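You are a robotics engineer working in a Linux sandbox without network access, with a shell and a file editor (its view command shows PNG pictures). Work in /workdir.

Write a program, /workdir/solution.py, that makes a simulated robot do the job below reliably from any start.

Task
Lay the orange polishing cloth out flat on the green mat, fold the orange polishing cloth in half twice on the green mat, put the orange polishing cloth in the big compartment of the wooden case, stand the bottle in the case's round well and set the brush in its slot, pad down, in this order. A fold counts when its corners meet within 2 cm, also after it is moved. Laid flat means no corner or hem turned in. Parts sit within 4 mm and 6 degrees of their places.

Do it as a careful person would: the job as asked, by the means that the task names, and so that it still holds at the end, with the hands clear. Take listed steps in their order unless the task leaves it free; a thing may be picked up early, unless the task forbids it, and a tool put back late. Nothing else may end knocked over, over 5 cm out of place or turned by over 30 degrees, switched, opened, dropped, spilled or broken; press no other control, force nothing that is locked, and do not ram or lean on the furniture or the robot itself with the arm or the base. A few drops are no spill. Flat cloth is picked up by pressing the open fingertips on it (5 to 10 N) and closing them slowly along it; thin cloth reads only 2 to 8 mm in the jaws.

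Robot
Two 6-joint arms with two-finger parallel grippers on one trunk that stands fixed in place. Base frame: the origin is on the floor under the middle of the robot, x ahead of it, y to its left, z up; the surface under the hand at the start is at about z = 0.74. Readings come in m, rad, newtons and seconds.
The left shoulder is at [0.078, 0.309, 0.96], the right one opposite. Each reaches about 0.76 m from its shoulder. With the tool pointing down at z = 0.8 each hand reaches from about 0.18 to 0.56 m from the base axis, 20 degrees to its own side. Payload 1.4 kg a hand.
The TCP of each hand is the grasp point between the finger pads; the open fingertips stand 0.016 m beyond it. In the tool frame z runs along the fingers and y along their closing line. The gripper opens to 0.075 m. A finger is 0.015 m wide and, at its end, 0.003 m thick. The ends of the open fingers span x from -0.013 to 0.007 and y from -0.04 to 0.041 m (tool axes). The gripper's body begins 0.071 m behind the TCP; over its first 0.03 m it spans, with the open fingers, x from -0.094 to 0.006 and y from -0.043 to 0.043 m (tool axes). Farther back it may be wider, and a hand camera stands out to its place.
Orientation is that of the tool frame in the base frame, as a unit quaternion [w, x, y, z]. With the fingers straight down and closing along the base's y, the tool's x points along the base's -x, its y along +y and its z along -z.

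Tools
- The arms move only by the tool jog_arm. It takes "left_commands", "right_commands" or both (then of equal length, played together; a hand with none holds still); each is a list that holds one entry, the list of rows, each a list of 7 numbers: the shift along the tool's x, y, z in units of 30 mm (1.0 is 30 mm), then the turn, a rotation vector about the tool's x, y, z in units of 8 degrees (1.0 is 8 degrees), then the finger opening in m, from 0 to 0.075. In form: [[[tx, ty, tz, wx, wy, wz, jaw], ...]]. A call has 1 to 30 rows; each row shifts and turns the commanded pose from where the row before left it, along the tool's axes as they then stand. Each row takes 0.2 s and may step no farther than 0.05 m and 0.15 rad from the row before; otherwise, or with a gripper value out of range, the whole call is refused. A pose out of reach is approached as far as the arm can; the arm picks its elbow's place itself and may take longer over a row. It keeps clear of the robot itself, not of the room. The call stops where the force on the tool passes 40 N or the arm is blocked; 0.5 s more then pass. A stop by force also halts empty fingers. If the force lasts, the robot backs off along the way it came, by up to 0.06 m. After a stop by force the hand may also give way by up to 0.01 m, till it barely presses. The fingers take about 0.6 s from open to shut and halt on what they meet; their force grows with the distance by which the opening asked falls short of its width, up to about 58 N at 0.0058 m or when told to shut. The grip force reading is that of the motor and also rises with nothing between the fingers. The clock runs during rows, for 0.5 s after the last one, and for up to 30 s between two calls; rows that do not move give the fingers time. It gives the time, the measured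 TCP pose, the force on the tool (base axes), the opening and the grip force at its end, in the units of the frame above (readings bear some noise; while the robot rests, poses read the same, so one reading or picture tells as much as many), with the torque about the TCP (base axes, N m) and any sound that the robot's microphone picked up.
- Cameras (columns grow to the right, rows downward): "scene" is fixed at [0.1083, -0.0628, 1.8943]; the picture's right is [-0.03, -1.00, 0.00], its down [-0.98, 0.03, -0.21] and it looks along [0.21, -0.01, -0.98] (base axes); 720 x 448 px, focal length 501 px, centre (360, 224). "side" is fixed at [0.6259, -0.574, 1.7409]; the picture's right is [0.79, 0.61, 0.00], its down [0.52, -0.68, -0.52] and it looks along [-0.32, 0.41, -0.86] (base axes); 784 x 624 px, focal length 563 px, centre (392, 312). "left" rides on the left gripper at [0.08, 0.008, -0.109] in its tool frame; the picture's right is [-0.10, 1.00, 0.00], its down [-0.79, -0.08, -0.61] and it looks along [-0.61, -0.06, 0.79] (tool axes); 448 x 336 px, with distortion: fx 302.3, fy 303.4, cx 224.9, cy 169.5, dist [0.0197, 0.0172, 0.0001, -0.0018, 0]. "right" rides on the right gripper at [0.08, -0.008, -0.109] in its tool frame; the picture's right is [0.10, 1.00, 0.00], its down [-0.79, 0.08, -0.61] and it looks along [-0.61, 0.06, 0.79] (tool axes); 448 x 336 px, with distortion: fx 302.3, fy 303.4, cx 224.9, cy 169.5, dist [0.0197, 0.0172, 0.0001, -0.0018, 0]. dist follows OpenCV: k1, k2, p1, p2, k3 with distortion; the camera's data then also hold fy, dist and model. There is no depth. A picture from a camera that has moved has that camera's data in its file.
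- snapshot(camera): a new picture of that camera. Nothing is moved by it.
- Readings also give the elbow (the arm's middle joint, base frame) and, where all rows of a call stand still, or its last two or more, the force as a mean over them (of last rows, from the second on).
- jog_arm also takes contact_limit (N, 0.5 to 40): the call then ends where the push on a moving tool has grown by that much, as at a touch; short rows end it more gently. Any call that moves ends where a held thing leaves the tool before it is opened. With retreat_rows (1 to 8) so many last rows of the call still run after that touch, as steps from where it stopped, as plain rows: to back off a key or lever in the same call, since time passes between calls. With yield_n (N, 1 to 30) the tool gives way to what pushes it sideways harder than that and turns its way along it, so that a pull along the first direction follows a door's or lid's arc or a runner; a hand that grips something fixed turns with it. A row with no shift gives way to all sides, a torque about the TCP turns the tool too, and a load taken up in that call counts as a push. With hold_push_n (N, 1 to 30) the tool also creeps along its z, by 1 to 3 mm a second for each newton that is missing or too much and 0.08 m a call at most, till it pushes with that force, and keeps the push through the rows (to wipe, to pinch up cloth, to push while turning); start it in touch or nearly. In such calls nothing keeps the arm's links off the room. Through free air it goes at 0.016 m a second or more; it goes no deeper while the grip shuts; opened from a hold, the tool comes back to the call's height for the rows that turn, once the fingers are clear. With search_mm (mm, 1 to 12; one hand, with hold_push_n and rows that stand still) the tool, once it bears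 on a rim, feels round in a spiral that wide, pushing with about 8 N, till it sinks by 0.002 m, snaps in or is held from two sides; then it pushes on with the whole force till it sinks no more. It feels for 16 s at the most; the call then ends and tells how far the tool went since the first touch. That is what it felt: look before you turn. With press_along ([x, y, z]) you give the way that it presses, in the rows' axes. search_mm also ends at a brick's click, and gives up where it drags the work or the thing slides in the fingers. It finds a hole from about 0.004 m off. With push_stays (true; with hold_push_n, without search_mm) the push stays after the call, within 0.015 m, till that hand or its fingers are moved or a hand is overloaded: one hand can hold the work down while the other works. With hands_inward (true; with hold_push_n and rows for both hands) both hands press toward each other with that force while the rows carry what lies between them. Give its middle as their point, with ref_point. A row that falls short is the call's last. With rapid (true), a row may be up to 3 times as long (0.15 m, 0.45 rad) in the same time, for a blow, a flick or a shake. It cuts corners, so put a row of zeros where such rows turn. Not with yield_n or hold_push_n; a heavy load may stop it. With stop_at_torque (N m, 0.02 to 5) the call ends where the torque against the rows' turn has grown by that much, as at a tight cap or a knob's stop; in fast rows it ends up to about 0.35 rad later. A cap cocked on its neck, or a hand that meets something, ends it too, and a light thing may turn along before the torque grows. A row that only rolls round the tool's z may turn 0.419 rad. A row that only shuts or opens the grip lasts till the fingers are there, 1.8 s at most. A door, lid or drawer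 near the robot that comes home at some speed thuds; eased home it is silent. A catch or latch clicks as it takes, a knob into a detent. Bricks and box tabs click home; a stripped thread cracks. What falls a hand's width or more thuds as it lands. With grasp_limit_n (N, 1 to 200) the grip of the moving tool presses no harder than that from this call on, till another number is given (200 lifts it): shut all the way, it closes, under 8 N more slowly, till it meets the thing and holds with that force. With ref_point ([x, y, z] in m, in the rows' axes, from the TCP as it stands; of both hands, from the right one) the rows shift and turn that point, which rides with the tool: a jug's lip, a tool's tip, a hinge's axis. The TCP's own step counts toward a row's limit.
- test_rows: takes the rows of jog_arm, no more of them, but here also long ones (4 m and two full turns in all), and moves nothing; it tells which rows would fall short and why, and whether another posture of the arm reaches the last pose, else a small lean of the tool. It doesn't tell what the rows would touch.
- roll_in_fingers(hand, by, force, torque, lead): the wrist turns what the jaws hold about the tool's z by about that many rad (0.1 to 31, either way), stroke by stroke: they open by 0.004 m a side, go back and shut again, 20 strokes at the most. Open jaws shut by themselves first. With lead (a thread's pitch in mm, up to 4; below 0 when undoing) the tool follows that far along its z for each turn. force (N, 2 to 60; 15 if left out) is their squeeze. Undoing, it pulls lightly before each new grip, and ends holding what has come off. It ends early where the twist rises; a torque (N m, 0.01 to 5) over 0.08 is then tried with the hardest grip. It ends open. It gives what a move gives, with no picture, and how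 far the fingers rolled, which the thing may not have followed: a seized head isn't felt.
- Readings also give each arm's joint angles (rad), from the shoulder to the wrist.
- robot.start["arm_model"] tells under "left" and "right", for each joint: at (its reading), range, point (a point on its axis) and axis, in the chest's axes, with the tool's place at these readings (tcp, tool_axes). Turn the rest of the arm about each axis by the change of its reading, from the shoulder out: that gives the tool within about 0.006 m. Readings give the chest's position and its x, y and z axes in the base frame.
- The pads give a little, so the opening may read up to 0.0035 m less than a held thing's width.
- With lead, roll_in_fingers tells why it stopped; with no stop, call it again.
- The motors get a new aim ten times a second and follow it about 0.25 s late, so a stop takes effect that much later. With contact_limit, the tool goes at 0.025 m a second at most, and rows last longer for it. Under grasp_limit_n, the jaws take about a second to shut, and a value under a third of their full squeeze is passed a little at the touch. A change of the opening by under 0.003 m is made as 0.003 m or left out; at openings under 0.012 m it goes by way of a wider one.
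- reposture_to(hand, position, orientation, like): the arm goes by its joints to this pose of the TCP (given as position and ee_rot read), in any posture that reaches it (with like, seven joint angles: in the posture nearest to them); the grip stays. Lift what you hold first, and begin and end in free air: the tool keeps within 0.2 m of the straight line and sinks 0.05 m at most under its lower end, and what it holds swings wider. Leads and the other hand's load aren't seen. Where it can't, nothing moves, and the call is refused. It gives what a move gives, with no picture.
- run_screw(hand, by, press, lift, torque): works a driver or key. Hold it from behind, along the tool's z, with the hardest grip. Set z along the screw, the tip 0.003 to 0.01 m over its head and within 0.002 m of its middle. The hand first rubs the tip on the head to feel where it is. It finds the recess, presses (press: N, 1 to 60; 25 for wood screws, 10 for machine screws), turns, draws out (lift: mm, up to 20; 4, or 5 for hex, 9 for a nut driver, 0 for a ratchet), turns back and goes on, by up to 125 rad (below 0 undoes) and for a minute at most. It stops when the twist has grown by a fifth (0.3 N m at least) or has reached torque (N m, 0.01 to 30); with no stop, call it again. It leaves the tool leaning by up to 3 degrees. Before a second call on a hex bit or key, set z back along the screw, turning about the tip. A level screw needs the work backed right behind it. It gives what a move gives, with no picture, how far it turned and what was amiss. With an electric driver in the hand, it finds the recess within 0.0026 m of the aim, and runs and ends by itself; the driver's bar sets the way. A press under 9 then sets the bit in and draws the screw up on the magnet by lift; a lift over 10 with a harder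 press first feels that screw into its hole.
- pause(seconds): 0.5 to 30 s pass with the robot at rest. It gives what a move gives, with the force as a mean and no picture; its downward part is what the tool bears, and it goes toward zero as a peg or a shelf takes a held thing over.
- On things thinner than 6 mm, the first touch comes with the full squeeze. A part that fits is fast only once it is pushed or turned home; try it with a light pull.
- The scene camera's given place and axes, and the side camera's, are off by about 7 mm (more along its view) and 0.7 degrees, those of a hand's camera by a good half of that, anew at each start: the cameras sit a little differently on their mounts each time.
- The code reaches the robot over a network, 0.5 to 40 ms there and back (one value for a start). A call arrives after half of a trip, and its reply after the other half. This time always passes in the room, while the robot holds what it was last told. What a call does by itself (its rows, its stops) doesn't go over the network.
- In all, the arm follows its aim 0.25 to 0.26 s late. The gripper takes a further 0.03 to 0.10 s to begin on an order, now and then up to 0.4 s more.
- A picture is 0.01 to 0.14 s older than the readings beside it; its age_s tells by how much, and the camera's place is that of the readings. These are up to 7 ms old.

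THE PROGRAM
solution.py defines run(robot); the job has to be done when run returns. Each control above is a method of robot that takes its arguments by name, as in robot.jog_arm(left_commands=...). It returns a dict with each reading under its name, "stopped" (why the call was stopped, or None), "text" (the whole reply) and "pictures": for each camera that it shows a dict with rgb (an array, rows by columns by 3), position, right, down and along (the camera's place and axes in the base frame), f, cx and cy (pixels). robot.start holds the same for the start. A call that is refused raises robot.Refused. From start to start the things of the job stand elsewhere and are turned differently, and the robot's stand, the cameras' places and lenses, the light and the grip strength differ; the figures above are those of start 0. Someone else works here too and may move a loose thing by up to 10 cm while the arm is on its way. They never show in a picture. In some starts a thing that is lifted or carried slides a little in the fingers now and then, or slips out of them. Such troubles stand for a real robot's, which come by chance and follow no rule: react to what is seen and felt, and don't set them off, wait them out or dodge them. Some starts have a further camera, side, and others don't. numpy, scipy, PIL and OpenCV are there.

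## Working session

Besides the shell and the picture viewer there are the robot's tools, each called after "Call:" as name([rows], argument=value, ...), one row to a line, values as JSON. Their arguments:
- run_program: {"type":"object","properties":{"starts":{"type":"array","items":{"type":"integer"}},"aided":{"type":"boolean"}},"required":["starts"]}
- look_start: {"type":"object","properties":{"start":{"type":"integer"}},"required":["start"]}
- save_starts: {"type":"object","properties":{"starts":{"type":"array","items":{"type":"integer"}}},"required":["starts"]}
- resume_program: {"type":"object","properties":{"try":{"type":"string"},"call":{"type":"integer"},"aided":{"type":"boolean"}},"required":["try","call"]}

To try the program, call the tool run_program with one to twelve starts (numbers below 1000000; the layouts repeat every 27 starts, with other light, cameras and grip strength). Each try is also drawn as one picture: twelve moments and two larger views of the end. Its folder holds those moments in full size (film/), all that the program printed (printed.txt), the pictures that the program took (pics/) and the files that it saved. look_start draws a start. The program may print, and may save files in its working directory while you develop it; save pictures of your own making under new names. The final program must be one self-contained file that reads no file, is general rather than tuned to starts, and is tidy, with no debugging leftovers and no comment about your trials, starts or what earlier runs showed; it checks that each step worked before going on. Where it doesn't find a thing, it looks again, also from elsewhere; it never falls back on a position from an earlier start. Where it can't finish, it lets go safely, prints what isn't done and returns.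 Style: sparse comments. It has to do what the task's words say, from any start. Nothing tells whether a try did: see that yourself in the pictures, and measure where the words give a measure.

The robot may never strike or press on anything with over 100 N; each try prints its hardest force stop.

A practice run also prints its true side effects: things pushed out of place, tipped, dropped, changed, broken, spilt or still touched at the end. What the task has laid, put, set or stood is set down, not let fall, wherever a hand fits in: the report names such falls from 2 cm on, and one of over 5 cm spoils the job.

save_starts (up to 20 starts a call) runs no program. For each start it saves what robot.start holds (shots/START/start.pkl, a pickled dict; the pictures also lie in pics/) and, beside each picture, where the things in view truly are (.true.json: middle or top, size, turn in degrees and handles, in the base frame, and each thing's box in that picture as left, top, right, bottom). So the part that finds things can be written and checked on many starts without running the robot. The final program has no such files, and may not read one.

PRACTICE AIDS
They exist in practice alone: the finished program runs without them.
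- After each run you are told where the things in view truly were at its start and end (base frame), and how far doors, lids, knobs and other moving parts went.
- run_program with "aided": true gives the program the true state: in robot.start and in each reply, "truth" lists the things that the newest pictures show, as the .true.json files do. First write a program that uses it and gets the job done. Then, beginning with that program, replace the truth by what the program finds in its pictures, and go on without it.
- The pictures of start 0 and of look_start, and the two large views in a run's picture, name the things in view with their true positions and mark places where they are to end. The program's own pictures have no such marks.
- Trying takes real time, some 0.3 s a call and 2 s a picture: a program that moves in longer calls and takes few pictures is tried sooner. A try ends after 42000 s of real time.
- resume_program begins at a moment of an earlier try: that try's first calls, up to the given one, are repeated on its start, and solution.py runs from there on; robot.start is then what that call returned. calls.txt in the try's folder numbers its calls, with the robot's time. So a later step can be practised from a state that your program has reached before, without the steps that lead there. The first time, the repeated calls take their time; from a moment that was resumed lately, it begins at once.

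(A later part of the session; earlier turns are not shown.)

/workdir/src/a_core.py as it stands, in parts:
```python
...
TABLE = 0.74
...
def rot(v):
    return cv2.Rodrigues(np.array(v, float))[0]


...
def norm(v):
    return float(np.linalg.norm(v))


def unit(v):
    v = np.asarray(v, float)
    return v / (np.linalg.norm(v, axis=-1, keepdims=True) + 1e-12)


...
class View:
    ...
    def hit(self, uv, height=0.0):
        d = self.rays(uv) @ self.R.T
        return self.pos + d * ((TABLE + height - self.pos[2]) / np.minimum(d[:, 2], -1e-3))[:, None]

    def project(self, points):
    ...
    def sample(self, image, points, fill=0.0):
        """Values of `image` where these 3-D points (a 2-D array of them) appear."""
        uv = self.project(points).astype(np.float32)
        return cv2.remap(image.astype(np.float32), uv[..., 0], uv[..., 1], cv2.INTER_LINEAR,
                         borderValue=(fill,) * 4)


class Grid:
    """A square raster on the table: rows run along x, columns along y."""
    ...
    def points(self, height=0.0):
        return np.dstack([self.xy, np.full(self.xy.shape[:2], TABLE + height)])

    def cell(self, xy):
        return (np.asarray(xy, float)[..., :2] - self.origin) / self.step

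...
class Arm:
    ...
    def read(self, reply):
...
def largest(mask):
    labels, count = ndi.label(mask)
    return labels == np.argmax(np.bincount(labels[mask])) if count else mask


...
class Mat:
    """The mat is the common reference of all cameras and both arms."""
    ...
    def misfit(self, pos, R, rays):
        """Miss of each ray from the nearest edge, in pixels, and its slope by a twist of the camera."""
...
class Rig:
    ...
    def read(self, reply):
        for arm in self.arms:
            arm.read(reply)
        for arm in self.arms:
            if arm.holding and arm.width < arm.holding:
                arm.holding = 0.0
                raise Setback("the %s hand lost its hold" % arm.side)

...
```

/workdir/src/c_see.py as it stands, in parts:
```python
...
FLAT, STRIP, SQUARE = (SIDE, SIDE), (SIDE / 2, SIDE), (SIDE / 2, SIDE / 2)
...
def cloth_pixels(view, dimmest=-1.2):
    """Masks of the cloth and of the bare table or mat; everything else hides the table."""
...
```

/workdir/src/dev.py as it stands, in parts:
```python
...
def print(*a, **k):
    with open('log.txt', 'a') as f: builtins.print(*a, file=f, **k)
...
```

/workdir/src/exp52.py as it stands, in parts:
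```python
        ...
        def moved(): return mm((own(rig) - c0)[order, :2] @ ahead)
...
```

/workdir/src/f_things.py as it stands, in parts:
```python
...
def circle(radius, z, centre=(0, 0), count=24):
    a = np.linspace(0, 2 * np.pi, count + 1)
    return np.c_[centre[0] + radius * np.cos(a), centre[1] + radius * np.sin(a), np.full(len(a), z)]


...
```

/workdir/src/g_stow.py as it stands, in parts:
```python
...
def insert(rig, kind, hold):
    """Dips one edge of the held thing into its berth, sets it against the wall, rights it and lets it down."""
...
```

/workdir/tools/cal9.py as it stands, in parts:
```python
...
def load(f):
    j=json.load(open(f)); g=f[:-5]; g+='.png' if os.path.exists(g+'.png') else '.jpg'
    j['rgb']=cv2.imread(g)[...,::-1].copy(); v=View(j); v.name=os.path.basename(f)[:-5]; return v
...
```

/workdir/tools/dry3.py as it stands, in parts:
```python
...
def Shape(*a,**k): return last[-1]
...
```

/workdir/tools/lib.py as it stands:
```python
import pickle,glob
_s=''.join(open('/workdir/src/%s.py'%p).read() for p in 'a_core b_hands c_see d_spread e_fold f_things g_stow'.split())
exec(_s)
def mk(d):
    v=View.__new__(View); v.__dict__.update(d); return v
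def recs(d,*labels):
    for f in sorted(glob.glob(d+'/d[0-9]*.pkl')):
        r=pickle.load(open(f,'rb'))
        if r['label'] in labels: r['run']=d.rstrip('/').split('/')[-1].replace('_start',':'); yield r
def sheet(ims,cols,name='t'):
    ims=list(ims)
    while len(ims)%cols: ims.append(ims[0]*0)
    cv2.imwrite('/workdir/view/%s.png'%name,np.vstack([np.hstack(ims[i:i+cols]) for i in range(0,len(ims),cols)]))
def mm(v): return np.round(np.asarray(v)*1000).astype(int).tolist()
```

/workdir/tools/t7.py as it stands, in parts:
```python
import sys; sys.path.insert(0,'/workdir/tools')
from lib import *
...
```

```bash
cd /workdir && grep -vE 'gauge|taut|corners' runs/195_start9/log.txt | cut -c1-150 | sed -n '8,60p'; grep -vE 'gauge|taut|corners' runs/195_start34/log.txt | cut -c1-150 | sed -n '10,22p'
```

```text
   take right [-25, 15] c1 miss 18 body -0.8 tilt 0.50 gap 46 w 20
[108 158s]   hang 0.185 of 0.188 open 0.18 top 266 [[161,-82,43],[93,-79,226],[108,152,234],[110,137,105]] w [23, 20]
[114 163s]   lying 194 open 0.76 top 35 [[7,-116,1],[-207,-88,7],[-202,159,17],[-12,125,13]] w [23, 20]
[121 171s] over1 open 0.75 top 21 [[7,-116,1],[-189,-80,-50],[-214,144,-26],[-11,125,13]] w [252, 252]
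[130 189s] free area 1.02 stray 20 open 0.99 top 21 [[114,-89,1],[-142,-68,1],[-123,185,1],[118,151,13]] w [249, 249]
[130 189s] relay 0 open 0.99 top 21 [[114,-89,1],[-142,-68,1],[-123,185,1],[118,151,13]] w [249, 249]
   take left [-119, 186] c2 miss 4 body 0.8 tilt 0.30 gap 46 w 23
   take right [-141, -68] c1 miss 0 body -0.8 tilt 0.30 gap 46 w 23
[145 216s]   hang 0.236 of 0.238 open 0.23 top 255 [[151,-101,43],[117,-93,217],[134,159,232],[167,144,58]] w [23, 23]
[151 221s]   lying 188 open 0.81 top 32 [[-5,-117,1],[-194,-92,2],[-184,162,1],[6,129,10]] w [23, 23]
[158 229s] over1 open 0.80 top 19 [[-5,-117,1],[-190,-93,-62],[-192,156,-53],[1,130,10]] w [252, 252]
[167 246s] free area 1.04 stray 15 open 0.99 top 19 [[115,-90,1],[-137,-77,1],[-134,175,1],[113,158,11]] w [249, 249]
[167 246s]   stretch misfit 12 moves 16 open 0.99 top 19 [[115,-90,1],[-137,-77,1],[-134,175,1],[113,158,11]] w [249, 249]
[174 260s]   stretch misfit 12 moves 13 open 1.00 top 19 [[119,-89,1],[-135,-84,1],[-132,173,1],[114,159,11]] w [0, 0]
[181 271s]   stretch misfit 13 moves 15 open 1.00 top 19 [[118,-92,1],[-135,-84,1],[-132,173,1],[115,156,11]] w [0, 0]
[181 271s] relay 0 open 1.00 top 19 [[118,-92,1],[-135,-84,1],[-132,173,1],[115,156,11]] w [0, 0]
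   take left [-131, 174] c2 miss 1 body 0.8 tilt 0.30 gap 46 w 17
   take right [-132, -82] c1 miss 3 body -0.8 tilt 0.30 gap 46 w 20
[196 298s]   hang 0.238 of 0.238 open 0.24 top 258 [[123,-96,45],[114,-94,222],[135,159,232],[189,142,68]] w [17, 20]
[202 303s]   lying 184 open 0.82 top 30 [[-11,-116,1],[-196,-91,-3],[-185,163,0],[6,131,10]] w [17, 20]
[209 311s] over1 open 0.77 top 19 [[-9,-115,1],[-188,-94,-66],[-187,155,-59],[-2,132,10]] w [246, 252]
[218 329s] free area 1.04 stray 15 open 1.00 top 19 [[115,-88,1],[-138,-78,1],[-131,177,1],[114,160,10]] w [249, 249]
[218 329s]   stretch misfit 12 moves 16 open 1.00 top 19 [[115,-88,1],[-138,-78,1],[-131,177,1],[114,160,10]] w [249, 249]
[225 342s]   stretch misfit 11 moves 13 open 1.00 top 19 [[118,-87,1],[-136,-83,1],[-130,174,1],[115,161,11]] w [0, 0]
Trying again: a move was cut short
[235 355s] free area 1.04 stray 16 open 1.00 top 19 [[118,-87,1],[-136,-83,1],[-131,174,1],[115,161,11]] w [249, 249]
[235 355s]   stretch misfit 11 moves 13 open 1.00 top 19 [[118,-87,1],[-136,-83,1],[-131,174,1],[115,161,11]] w [249, 249]
[242 368s]   stretch misfit 11 moves 15 open 1.00 top 19 [[124,-83,1],[-130,-87,1],[-132,169,1],[113,165,11]] w [0, 0]
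[249 380s]   stretch misfit 13 moves 17 open 1.00 top 19 [[118,-94,1],[-132,-87,1],[-132,168,1],[114,154,11]] w [0, 0]
[249 380s] relay 0 open 1.00 top 19 [[118,-94,1],[-132,-87,1],[-132,168,1],[114,154,11]] w [0, 0]
   take left [-132, 169] c2 miss 1 body 0.8 tilt 0.30 gap 46 w 20
   take right [-132, -89] c1 miss 1 body -0.8 tilt 0.30 gap 46 w 23
[264 408s]   hang 0.236 of 0.238 open 0.23 top 256 [[131,-92,37],[116,-92,216],[135,159,231],[165,152,57]] w [20, 23]
[270 413s]   lying 186 open 0.82 top 32 [[-7,-114,1],[-195,-89,-1],[-186,162,1],[5,134,10]] w [20, 23]
[277 421s] over1 open 0.78 top 18 [[-4,-113,1],[-190,-96,-59],[-188,151,-60],[-1,135,10]] w [252, 252]
[286 439s] free area 1.04 stray 16 open 1.00 top 18 [[113,-90,1],[-138,-76,1],[-132,177,1],[115,158,10]] w [249, 249]
[286 439s]   stretch misfit 11 moves 19 open 1.00 top 18 [[113,-90,1],[-138,-76,1],[-132,177,1],[115,158,10]] w [249, 249]
[293 452s]   stretch misfit 10 moves 17 open 1.00 top 19 [[121,-84,1],[-131,-85,1],[-131,171,1],[114,164,11]] w [0, 0]
[300 464s]   stretch misfit 11 moves 14 open 1.00 top 18 [[116,-93,1],[-132,-87,1],[-133,168,1],[113,155,10]] w [0, 0]
[300 464s] relay 0 open 1.00 top 18 [[116,-93,1],[-132,-87,1],[-133,168,1],[113,155,10]] w [0, 0]
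   take left [-134, 169] c2 miss 1 body 0.8 tilt 0.30 gap 46 w 23
   take right [-127, -86] c1 miss 4 body -0.8 tilt 0.30 gap 46 w 20
EXC <run_path>.Failed: dev limit [('main', 2231), ('spread', 1353), ('relay', 1315), ('lay_flat', 1185), ('hang', 1163)]
[113 146s]   lying 176 open 0.70 top 38 [[-196,-85,-2],[-161,159,5],[-20,177,1],[-21,-60,1]] w [16, 16]
[120 154s] over1 open 0.73 top 25 [[-189,-70,-52],[-157,157,5],[-19,177,1],[-21,-60,1]] w [246, 246]
[129 172s] free area 1.02 stray 16 open 0.98 top 15 [[-132,-104,1],[-121,146,1],[111,162,1],[106,-75,1]] w [250, 250]
[129 172s]   stretch misfit 10 moves 24 open 0.98 top 15 [[-132,-104,1],[-121,146,1],[111,162,1],[106,-75,1]] w [250, 250]
[136 184s]   stretch misfit 5 moves 12 open 0.98 top 6 [[-134,-94,1],[-150,157,1],[102,169,1],[103,-70,1]] w [0, 0]
[143 198s]   stretch misfit 4 moves 9 open 0.98 top 6 [[-138,-94,1],[-143,161,1],[111,162,1],[101,-74,1]] w [0, 0]
[143 198s] flat open 0.98 top 6 [[-138,-94,1],[-143,161,1],[111,162,1],[101,-74,1]] w [0, 0]
  [153] tent l [108, 106] true [109, -104] [-46, -49] w 16
  [154] tent r [105, 108] true [106, -88] [-49, -35] w 16
[154 214s] pinched open 0.85 top 41 [[-124,-90,1],[-121,164,1],[92,160,1],[70,-77,1]] w [16, 16]
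   ! 159 left hand out of reach, approached as far as the arm can: row 1 (row 1: the arm can't take that pose from this posture; short by 0.005 m and 
   ! 160 left hand out of reach, approached as far as the arm can: row 1 (row 1: the arm is stretched; short by 0.016 m and 0.0 rad)
   ! 161 left hand out of reach, approached as far as the arm can: row 1 (row 1: the arm can't take that pose from this posture; short by 0.028 m and 
```

```bash
cd /workdir && S=0.42 G=1 python3 tools/fp.py survey 3 600 195_start9:181:181 195_start34:143:143 195_start47:267:267 && cp view/t.png view/a.png && G=1 python3 tools/fp.py tent 3 600 195_start34:153:154 195_start47:278:278 && python3 -c "
import cv2,numpy as np;cv2.imwrite('view/t.png',np.vstack([cv2.imread('view/a.png')[:450],cv2.imread('view/t.png')]))"
```

```text
(no output)
```

View /workdir/view/t.png

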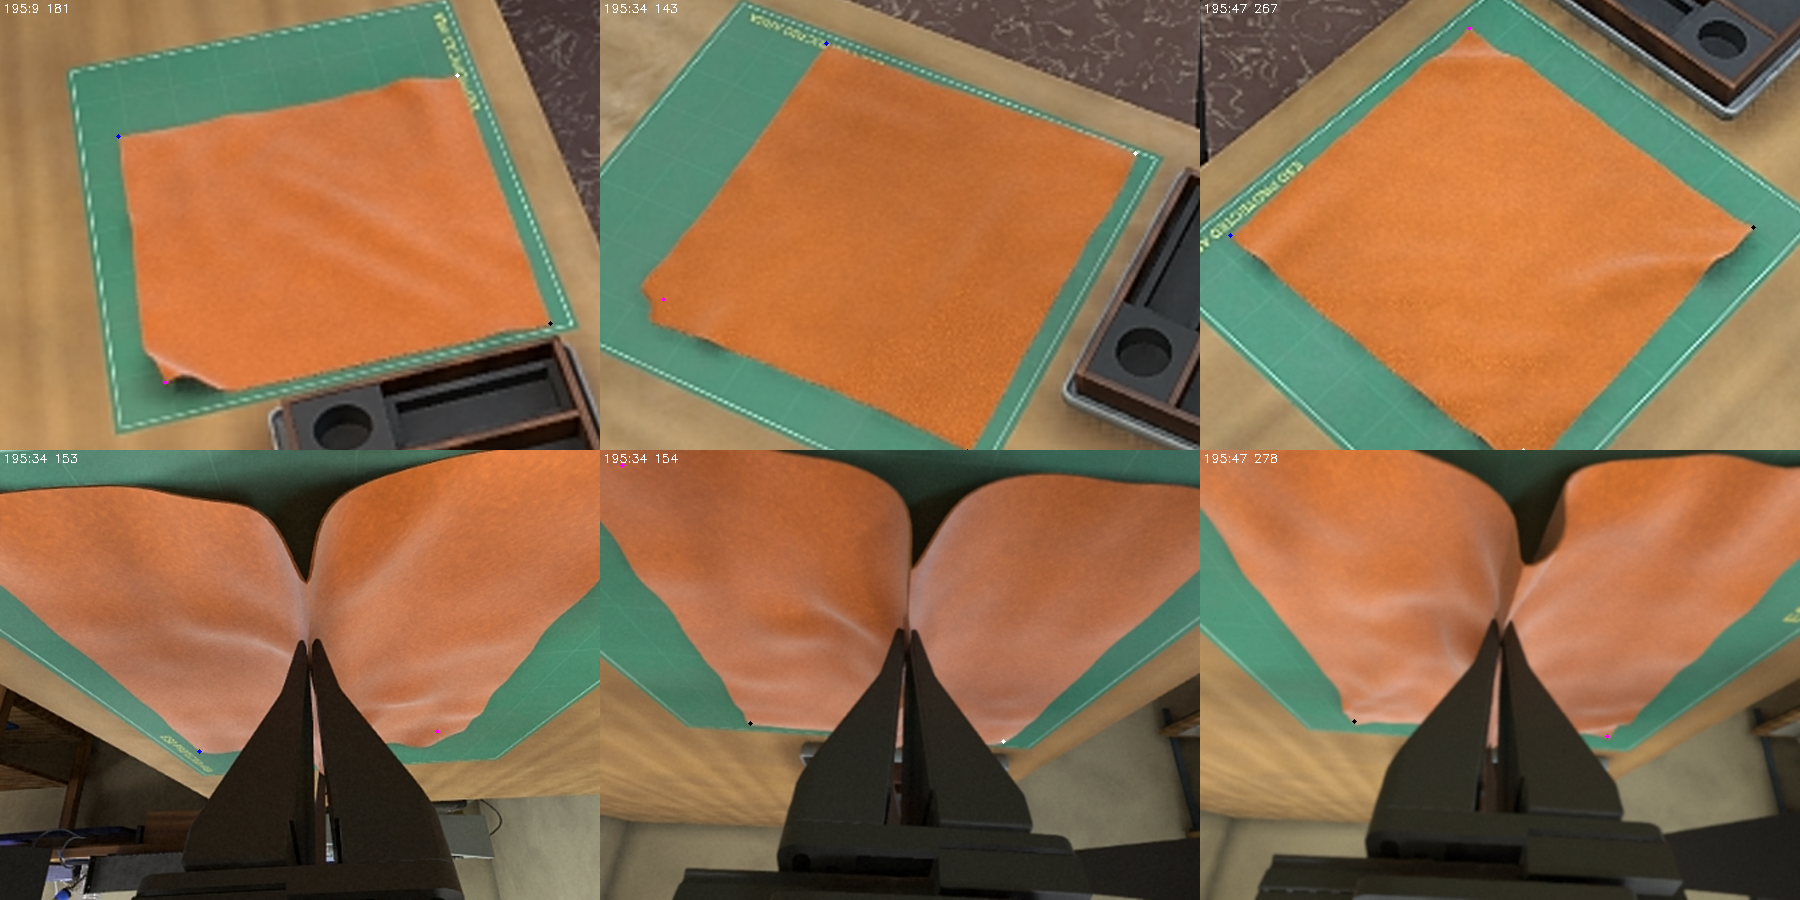

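```bash
cd /workdir && cat > tools/t9.py <<'E'
import sys,re,glob,numpy as np
res={}
for d in sorted(glob.glob('/workdir/runs/*_start*')):
    run,s=d.split('/')[-1].split('_start')
    try: L=open(d+'/log.txt').read().split('\n')
    except: continue
    if int(run)<100 or not any(' cal' in l for l in L[:3]): continue
    last=None
    for l in L:
        m=re.match(r'\[(\d+) \d+s\] +(stretch misfit (\d+)|pinched).* open ([\d.]+) top (\d+) (\[\[.*\]\])',l)
        if not m: continue
        if m.group(2)=='pinched': break
        c=np.array(eval(m.group(6)),float); n=lambda a,b:np.linalg.norm(c[a%4,:2]-c[b%4,:2])
        sh=[(508-n(i,i+1)-n(i,i-1))/2 for i in range(4)]; i=int(np.argmax(sh))
        last='%s:%s c%d -%d z%d t%s m%s'%(run,s,i,sh[i],c[i,2],m.group(5),m.group(3))
    if last: res.setdefault(int(s)%27,[]).append(last)
for k in sorted(res): print(k,' | '.join(res[k]))
E
python3 tools/t9.py
```

```text
0 128:0 c3 -4 z1 t8 m3 | 165:27 c3 -9 z10 t10 m4 | 166:27 c3 -12 z10 t10 m4 | 189:27 c1 -13 z1 t8 m4 | 195:27 c3 -0 z1 t7 m4
1 124:1 c1 -7 z1 t10 m5 | 128:1 c2 -1 z3 t5 m3 | 165:28 c3 -6 z14 t14 m4 | 195:28 c1 -0 z1 t6 m5
2 124:2 c0 -4 z1 t9 m5 | 149:2 c1 -4 z11 t11 m4 | 166:2 c3 -4 z10 t12 m4 | 195:2 c1 -1 z5 t10 m3
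3 128:3 c2 -2 z8 t8 m4 | 165:30 c1 -2 z10 t11 m4 | 166:30 c1 -15 z17 t17 m8 | 195:30 c1 -4 z1 t7 m3
4 149:4 c1 -9 z13 t13 m3 | 165:31 c1 -16 z1 t12 m4 | 166:4 c2 -3 z1 t14 m4
5 128:5 c3 -11 z22 t22 m6 | 165:32 c3 -0 z4 t7 m4
6 165:33 c3 -12 z15 t15 m4
7 165:34 c3 -1 z1 t8 m4 | 166:34 c0 -0 z1 t6 m4 | 195:34 c3 -15 z1 t6 m4
8 128:8 c1 -3 z1 t9 m3 | 165:35 c1 -11 z2 t13 m4 | 195:35 c1 -1 z1 t7 m4
9 124:9 c2 -4 z1 t7 m5 | 149:9 c2 -3 z1 t9 m3 | 195:9 c3 -6 z10 t18 m11
10 128:10 c1 -10 z13 t13 m4 | 195:10 c1 -0 z1 t7 m4
12 124:12 c3 -7 z1 t10 m5 | 149:12 c3 -6 z1 t8 m5 | 166:12 c3 -4 z1 t9 m4 | 195:12 c0 -2 z1 t8 m3
14 149:14 c1 -1 z1 t12 m3 | 166:14 c3 -2 z2 t9 m4
16 124:16 c0 -8 z14 t14 m4 | 149:16 c1 -2 z17 t17 m4 | 165:43 c2 -0 z4 t6 m4 | 166:43 c1 -6 z14 t14 m3 | 189:43 c2 -0 z1 t6 m4
20 128:20 c3 -18 z1 t9 m6 | 165:47 c1 -1 z1 t6 m3 | 166:47 c3 -2 z1 t6 m4 | 189:47 c3 -9 z12 t12 m4 | 195:47 c1 -10 z10 t10 m4
21 124:21 c1 -4 z5 t7 m4 | 128:21 c1 -15 z11 t17 m4 | 149:21 c0 -2 z8 t8 m4 | 165:48 c3 -4 z1 t8 m4 | 166:48 c0 -3 z1 t9 m3
```

```bash
cd /workdir && cat > tools/t10.py <<'E'
import sys,re; sys.path.insert(0,'/workdir/tools')
from lib import *
out=[]
for d in sorted(glob.glob('/workdir/runs/*_start*')):
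    run,s=d.split('/')[-1].split('_start')
    if int(run) not in (124,128,149,165,166,189,195): continue
    last=None
    for l in open(d+'/log.txt'):
        m=re.match(r'\[(\d+) \d+s\] +(stretch misfit (\d+)|pinched)',l)
        if not m: continue
        if m.group(2)=='pinched': break
        last=int(m.group(1))
    if last is None: continue
    for r in recs(d,'survey'):
        if r['n']==last: out.append(r); break
pickle.dump(out,open('/workdir/view/flats.pkl','wb')); print(len(out))
E
python3 tools/t10.py; cat > tools/t11.py <<'E'
import sys; sys.path.insert(0,'/workdir/tools')
from lib import *
L=[]
for r in pickle.load(open('/workdir/view/flats.pkl','rb')):
    c=r['own']; n=lambda a,b:norm(c[a%4,:2]-c[b%4,:2])
    for i in range(4): L.append(((0.508-n(i,i+1)-n(i,i-1))/2,i,r))
L.sort(key=lambda x:-x[0]); ims=[]
for sh,i,r in L[:20]:
    c=r['own']; g=Grid(c[i,:2]+0.01*unit(c[:,:2].mean(0)-c[i,:2]),0.04,0.0004)
    vs=[mk(v) for v in r['views']]
    for k in range(2):
        if k>=len(vs): ims.append(ims[0]*0); continue
        im=vs[k].sample(vs[k].rgb,g.points(0.001)).astype(np.uint8)[...,::-1].copy()
        p=g.cell(vs[k].hit(vs[k].project(c[i][None]),0.001)[0]); cv2.circle(im,(int(p[1]),int(p[0])),2,(255,0,0),-1)
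        im=im[::-1,::-1].copy()
        if k==0: cv2.putText(im,'%s -%d z%d'%(r['run'],sh*1e3,1e3*(c[i,2]-TABLE)),(3,12),0,0.45,(255,255,255),1)
        ims.append(im)
sheet(ims,8)
E
python3 tools/t11.py
```

```text
55
```

View /workdir/view/t.png

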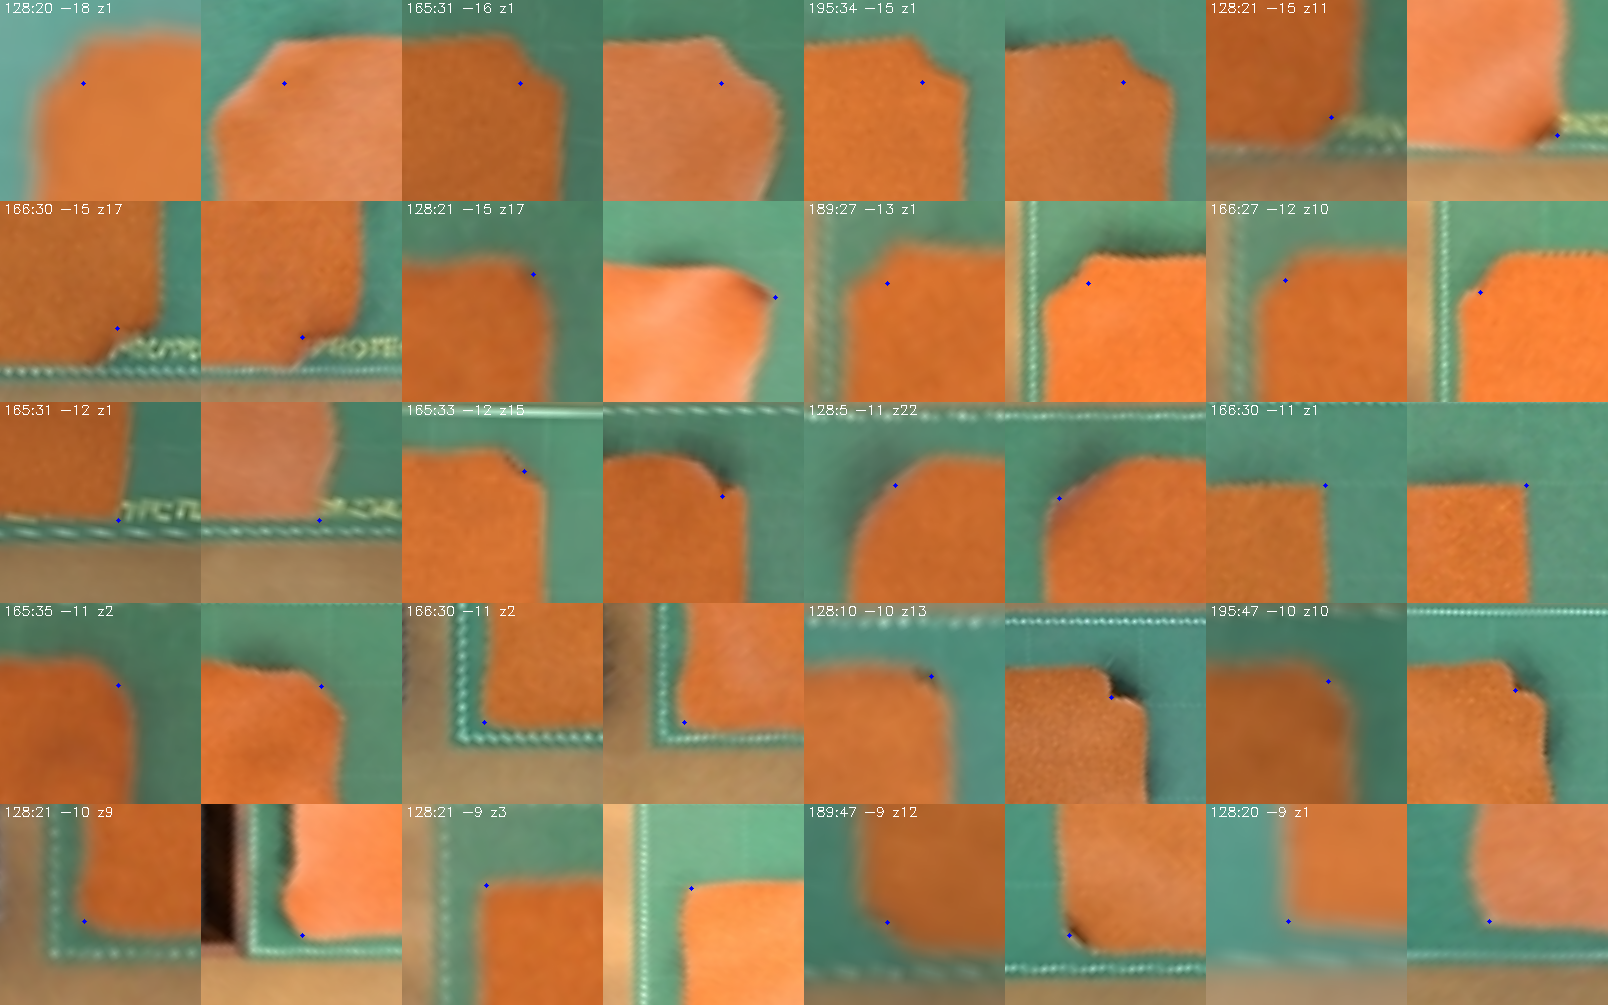

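```bash
cd /workdir && cat > tools/t12.py <<'E'
import sys,re,glob,numpy as np
for d in sorted(glob.glob('/workdir/runs/*_start*')):
    run,s=d.split('/')[-1].split('_start')
    if int(run) not in eval(sys.argv[1]): continue
    out=[];bad=0
    for l in open(d+'/log.txt'):
        m=re.match(r'   take (\w)\w+ .* (c\d) miss (\d+) body (\S+)',l)
        if m and int(m.group(3))<12: out.append(m.group(2)+('h' if abs(float(m.group(4)))>0.5 else 'd'))
        m=re.match(r'\[(\d+) \d+s\] +(stretch misfit (\d+)|free area|pinched|relay 1).* open ([\d.]+) top (\d+) (\[\[.*\]\])',l)
        if not m: continue
        if m.group(2) in('pinched','relay 1'): out.append(m.group(2).upper()[:5]); continue
        if float(m.group(4))<0.96: continue
        c=np.array(eval(m.group(6)),float); n=lambda a,b:np.linalg.norm(c[a%4,:2]-c[b%4,:2])
        sh=[(508-n(i,i+1)-n(i,i-1))/2 for i in range(4)]; i=int(np.argmax(sh))
        out.append('(%s%d:-%d z%d)'%(m.group(2)[0],i,sh[i],c[i,2]) if sh[i]>8 else '.'); bad|=sh[i]>11 and m.group(2)[0]=='s'
    if bad: print(run,s,' '.join(out)[:420])
E
python3 tools/t12.py '(124,128,149,165,166,189,195)'
```

```text
124 12 c0d c1h . c0h c1h . . PINCH c3h c0d c3h c3h c3h c0d c1d c0h c0h c2h c3h c2h c1h c0h c2h c0d c1h c1h c0h c2h c3h c2h c1h c0h (f3:-13 z6) (s3:-13 z6) (s3:-10 z6) (s3:-8 z7) c1d c1d c2h c2h c0h c1h
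124 21 c2h c1d c3d c0d c3h c0h c3h c1h c2h (f0:-11 z4) (s0:-11 z4) .
128 10 c0d c2d c1h c3d c0h c3h c0h c3h (f1:-11 z14) (s1:-11 z14) (s1:-10 z13) PINCH c0d c3h c3h c3h c1d c1d c3h c0d c1h (f3:-23 z1) (s3:-23 z1) (s3:-21 z1) (s3:-19 z1) c2h c1h (f3:-15 z1) (s3:-15 z1) (s3:-15 z1) PINCH c0h c2d (f3:-19 z1) (s3:-19 z1) (s3:-18 z1)
128 20 c0d c2d c3h (f3:-26 z1) (s3:-26 z1) (s3:-29 z1) (s3:-28 z1) c2h c1h (f3:-28 z1) c2h c1h (f3:-26 z1) (s3:-26 z1) (s3:-26 z1) (s3:-25 z1) c2h c1h (f3:-19 z1) (s3:-19 z1) (s3:-18 z1) (s3:-18 z1) c2h c1h (f3:-19 z1) (s3:-19 z1) (s3:-18 z1) PINCH c0d c1h c2d c0d c2d c2d c3h c1d c0h c2h
128 21 c2h c0h c0h (f1:-18 z10) (s1:-18 z10) (s1:-15 z11) PINCH c0h c0d c0d c0d c1d (f2:-15 z18) (s2:-15 z18) (s1:-11 z12) (s2:-10 z16) (s2:-11 z17) (f2:-15 z17) (s2:-15 z17) (s2:-9 z16) (s2:-12 z17) (f2:-12 z17) (s2:-12 z17)
128 5 c2h c0d c0h c1h (f3:-11 z22) (s3:-11 z22) (s3:-13 z21) (s3:-10 z21) c0h c1h (f3:-10 z20) (s3:-10 z20) (s3:-11 z21) (s3:-11 z21) c0h c1h (f3:-11 z20) (s3:-11 z20) (s3:-11 z22) PINCH c0d c3h c1d c1d c0h (s3:-23 z17) (s3:-23 z17) c0h c1h (f3:-21 z17) c0h c1h (f3:-21 z17) (s3:-21 z17) (s3:-20 z17) (s3:-21 z17) c0h c1h (f3:-22 z17) (s3:-22 z17) (s3:-22 z17) (s3:-20 z17) c0h c1h (f3:-20 z17) (s3:-20 z17) (s3:-21 z17) (s3:-
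149 12 c0d c1h c0h c1h . . . PINCH c2d c3h (f1:-19 z1) (s1:-19 z1) (s1:-16 z1) PINCH c1d c2h (f1:-8 z13) (s1:-8 z13) . PINCH c0h c2d c0d
149 16 c2h c0d (f1:-25 z1) c0h c3h (f1:-24 z1) c0h c3h (f1:-22 z1) (s1:-22 z1) (s1:-23 z1) (s1:-23 z1) RELAY c0h c3h c2h . . . PINCH c0d c3d c3d c3d c2h (f1:-18 z20) (s1:-18 z20) (s1:-18 z20) (s1:-18 z20) RELAY c2h c3h c0h . . . PINCH
149 4 c2h c3d c3d (f1:-9 z13) (s1:-9 z13) (s1:-9 z13) PINCH c2d c1d c3d c2h . . . PINCH c0d c0h . . . (f3:-12 z13) (s3:-12 z13) . (f0:-9 z1) (s0:-9 z1) .
165 27 c0d c1h (f3:-11 z10) (s3:-11 z10) (s3:-9 z10) PINCH c3d c0h . . . PINCH c1d c1d c2h (f3:-13 z11) (s3:-13 z11) (s3:-11 z11) PINCH . . . PINCH c2h c3h
165 30 c0d c1h c1h c0d . . . PINCH c3d c1d c1d c3d c3d c3d c0h c3d c0h c2h c1h c2h c0d (f3:-17 z13) (s3:-17 z13) (s3:-14 z12) (s3:-13 z13) RELAY c0h c1h c2h
165 31 c0d c2d (f3:-46 z1) c1h (f3:-48 z1) c1h (f3:-41 z1) RELAY c2h c1h c3d c2h (f1:-20 z1) (s1:-20 z1) (s1:-16 z1) PINCH c0d c3h c2h c3h (f1:-18 z17) (s1:-18 z17) (s1:-13 z19) (f1:-15 z19) (s1:-15 z19) (s1:-13 z18) (s1:-12 z19) c2h c3h (f1:-14 z18) (s1:-14 z18) (s1:-11 z18) (s1:-12 z18) RELAY c2h c3h c1h c0h . . . PINCH c3d
165 32 c2h c0d c0d c2d c3h (f1:-16 z19) (s1:-16 z19) (s1:-13 z19) (s2:-12 z15) RELAY c2h c3h c1h c0h . . . . . . . . . . . . . . . . . . . . . . . . . . . . . .
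165 33 c3d c0d c2d (f3:-19 z1) (s3:-19 z1) (s3:-22 z1) (s3:-22 z1) RELAY c2h c1h c3h c0h (f3:-17 z16) (s3:-17 z16) (s3:-18 z16) (s3:-17 z16) RELAY c0h c1d c1h c2h (f3:-12 z14) (s3:-12 z14) (s3:-12 z15) (f3:-12 z15) (s3:-12 z15) (s3:-13 z14) (f3:-13 z14) (s3:-13 z14) (s3:-12 z14) (f3:-12 z14) (s3:-12 z14) (s3:-13 z15) (f3:-13 z15) (s3:-13 z15) (s3:-13 z15) (f3:-13 z15) (s3:-13 z15) (s3:-12 z15) (f3:-12 z15) (s3:-12 z15) (s3:
165 35 c3d c3d c1d c1d c2d c2d c1h c2d c2d c2d c0h (s1:-12 z1) (f1:-12 z1) (s1:-12 z1) (s1:-12 z1) (f1:-12 z1) (s1:-12 z1) (s1:-12 z1) (f1:-12 z1) (s1:-12 z1) (s1:-12 z1) (f1:-12 z1) (s1:-12 z1) (s1:-11 z1) (s1:-10 z2) (f1:-10 z2) (s1:-10 z2) (s1:-12 z1) (f1:-12 z1) (s1:-12 z1) (s1:-11 z2)
165 43 c2d c3h (f1:-14 z13) (s1:-14 z13) (s1:-8 z13) (s1:-9 z13) RELAY c2h c3h c1h c0h . . . . . . . . . . . . . . . . . . . . . . . . . . . . . .
166 27 c0d c1h c0h c1h (f3:-14 z10) (s3:-14 z10) (s3:-12 z10) PINCH
166 30 c2h c2d c0d c2d c2d c2h c0d c0h (f1:-19 z14) (s1:-19 z14) (s1:-16 z16) (s1:-15 z17) RELAY
189 27 c0d c0h c0h c3h c2h c2h c0h c3h (f1:-11 z1) (s1:-11 z1) (s1:-13 z1) PINCH
189 43 c2d c3h (f1:-27 z17) c2h c3h (f1:-12 z16) (s1:-12 z16) (s1:-10 z17) (s1:-9 z16) RELAY c2h c3h c1h c0h . . . PINCH
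189 47 c0d (f3:-18 z1) (s3:-18 z1) (s3:-16 z1) (s3:-15 z1) RELAY c2h c1h c3h c0h (f3:-9 z12) (s3:-9 z12) (s3:-9 z12) PINCH
195 27 c0d c1h (f3:-19 z20) (s3:-19 z20) (s3:-17 z21) (s3:-15 z21) RELAY c0h c1h c2h . . . PINCH
195 34 c3d c1d (f2:-19 z1) (s2:-19 z1) (s3:-15 z1) (s3:-15 z1) PINCH
```

```bash
cd /workdir && cat > tools/t13.py <<'E'
import sys; sys.path.insert(0,'/workdir/tools')
from lib import *
L=[]
for r in pickle.load(open('/workdir/view/flats.pkl','rb')):
    c=r['own']; n=lambda a,b:norm(c[a%4,:2]-c[b%4,:2]); mat=Mat(*r['mat']); row=[]
    for vs in (r['views'],r['views'][:1]):
        s=Shape([mk(v) for v in vs],Grid(mat.centre,0.19,0.0015))
        centre,yaw,m=s.misfit(FLAT); local=(s.ring-centre)@rot([0,0,yaw])[:2,:2]; b=[];o=[]
        for i in range(4):
            key=np.sign((c[i,:2]-centre)@rot([0,0,yaw])[:2,:2]); p=local*key
            hem=[np.median(p[(p[:,k]>0.1)&(np.abs(p[:,1-k]-0.09)<0.012),k]) for k in (0,1)]
            b.append((sum(hem)-p.sum(1).max())/2**0.5); o.append(np.linalg.norm(p-0.125,axis=1).min()-s.grain)
        row.append((b,o))
    for i in range(4): L.append((row[0][0][i],row[1][0][i],row[0][1][i],row[1][1][i],(0.508-n(i,i+1)-n(i,i-1))/2,c[i,2]-TABLE,r['run']))
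L.sort(key=lambda x:-x[0])
for l in L[:34]: print(np.round(np.array(l[:6])*1000,1),l[6])
print(np.nanpercentile([l[0] for l in L],[10,50,80]),np.nanpercentile([l[1] for l in L],[10,50,80]))
E
python3 tools/t13.py
```

```text
[16.6 16.8 10.7  9.3 11.8 22. ] 128:5
[15.2 15.9 10.5  8.2 18.3  1. ] 128:20
[13.9 11.7 12.5 11.6 15.8 17. ] 166:30
[13.1 15.2  9.2  8.7 16.2  1. ] 165:31
[12.5 12.1  7.8  4.4  9.8 12. ] 189:47
[12.2  9.4  7.8  0.6 10.8 13. ] 128:10
[12.1 10.9  6.7  2.5  9.2 10. ] 165:27
[12.  10.9  7.1  3.5 12.8 10. ] 166:27
[11.8 11.   7.6  3.7 13.2  1. ] 189:27
[11.5  9.8  9.4  3.5 10.6 10. ] 195:47
[11.4  7.8  6.1  2.2  7.  14. ] 165:28
[11.2  9.4  8.9  4.1 12.2 15. ] 165:33
[11.2  6.6  4.9 -2.9  3.3 14. ] 166:4
[11.2 12.1  6.9  6.4 16.   1. ] 195:34
[10.5  8.7  4.6  0.6  8.9 14. ] 124:16
[ 9.9 10.1  5.4  2.7 16.  11. ] 128:21
[ 9.8  5.6  3.4 -2.7  1.5  1. ] 149:21
[ 9.7 10.5  8.9  7.6 11.3  2. ] 165:35
[ 9.2  4.9  3.7 -1.8  3.  17. ] 149:16
[ 9.1  9.1  6.1  0.6  9.4 13. ] 149:4
[ 8.8 13.1 13.8 10.1  6.9 10. ] 195:9
[ 8.1  3.2  1.  -0.5 -0.5  1. ] 166:2
[7.6 7.9 5.2 4.7 6.8 8. ] 166:30
[7.5 9.1 2.5 2.1 4.4 1. ] 128:0
[ 7.1  4.   3.6  0.2  5.  10. ] 166:2
[ 7.1  5.5  2.1 -0.1 -0.5 10. ] 195:2
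[ 7.   7.2  1.5 -0.6 -0.   1. ] 195:27
[ 7.   7.   1.4 -1.5  2.9  1. ] 166:4
[ 6.9  8.6  4.3  2.2  7.5 12. ] 149:4
[ 6.8  4.3  0.7 -4.2  1.  10. ] 189:47
[ 6.8  5.9  0.3 -1.1  4.4  1. ] 149:12
[ 6.4  5.   0.4 -2.4  8.4  1. ] 166:27
[6.3 7.6 6.1 5.6 7.3 1. ] 124:12
[ 6.2  6.5  1.5 -1.   4.4  1. ] 124:9
[0.00116925 0.00369077 0.00542523] [0.00137262 0.00369784 0.00563857]
```

```bash
cd /workdir && cat > tools/t14.py <<'E'
import sys; sys.path.insert(0,'/workdir/tools')
from lib import *
ims=[]
for f in sorted(glob.glob('/workdir/runs/%s/moved.pkl'%sys.argv[1])):
  for vd,mask,origin in pickle.load(open(f,'rb'))[:1]:
    v=mk(vd); g=Grid(origin+0.48,0.48,0.0015)
    cloth,bare=(v.sample(m,g.points(0.004))>0.5 for m in cloth_pixels(v))
    depth=(ndi.distance_transform_edt(mask)-ndi.distance_transform_edt(~mask))*g.step
    steep=np.linalg.norm(g.xy-v.pos[:2],axis=-1)<1.6*(v.pos[2]-TABLE)
    wrong=steep&bare&(depth>0.012)|largest(steep&cloth)&(depth<-0.015)&(depth>-0.035)
    im=v.rgb[...,::-1].copy()
    for P,c in ((g.points(0.004)[np.abs(depth)<0.0016],(255,255,255)),(g.points(0.004)[wrong],(255,0,0))):
        for p in v.project(P): cv2.circle(im,tuple(int(x) for x in np.clip(p,-99,999)),1,c,-1)
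    cv2.putText(im,'%s %d'%(f.split('/')[-2],wrong.sum()*2.25),(3,12),0,0.45,(255,255,255),1); ims.append(im)
sheet(ims,4)
E
python3 tools/t14.py '195_*'
```

```text
(no output)
```

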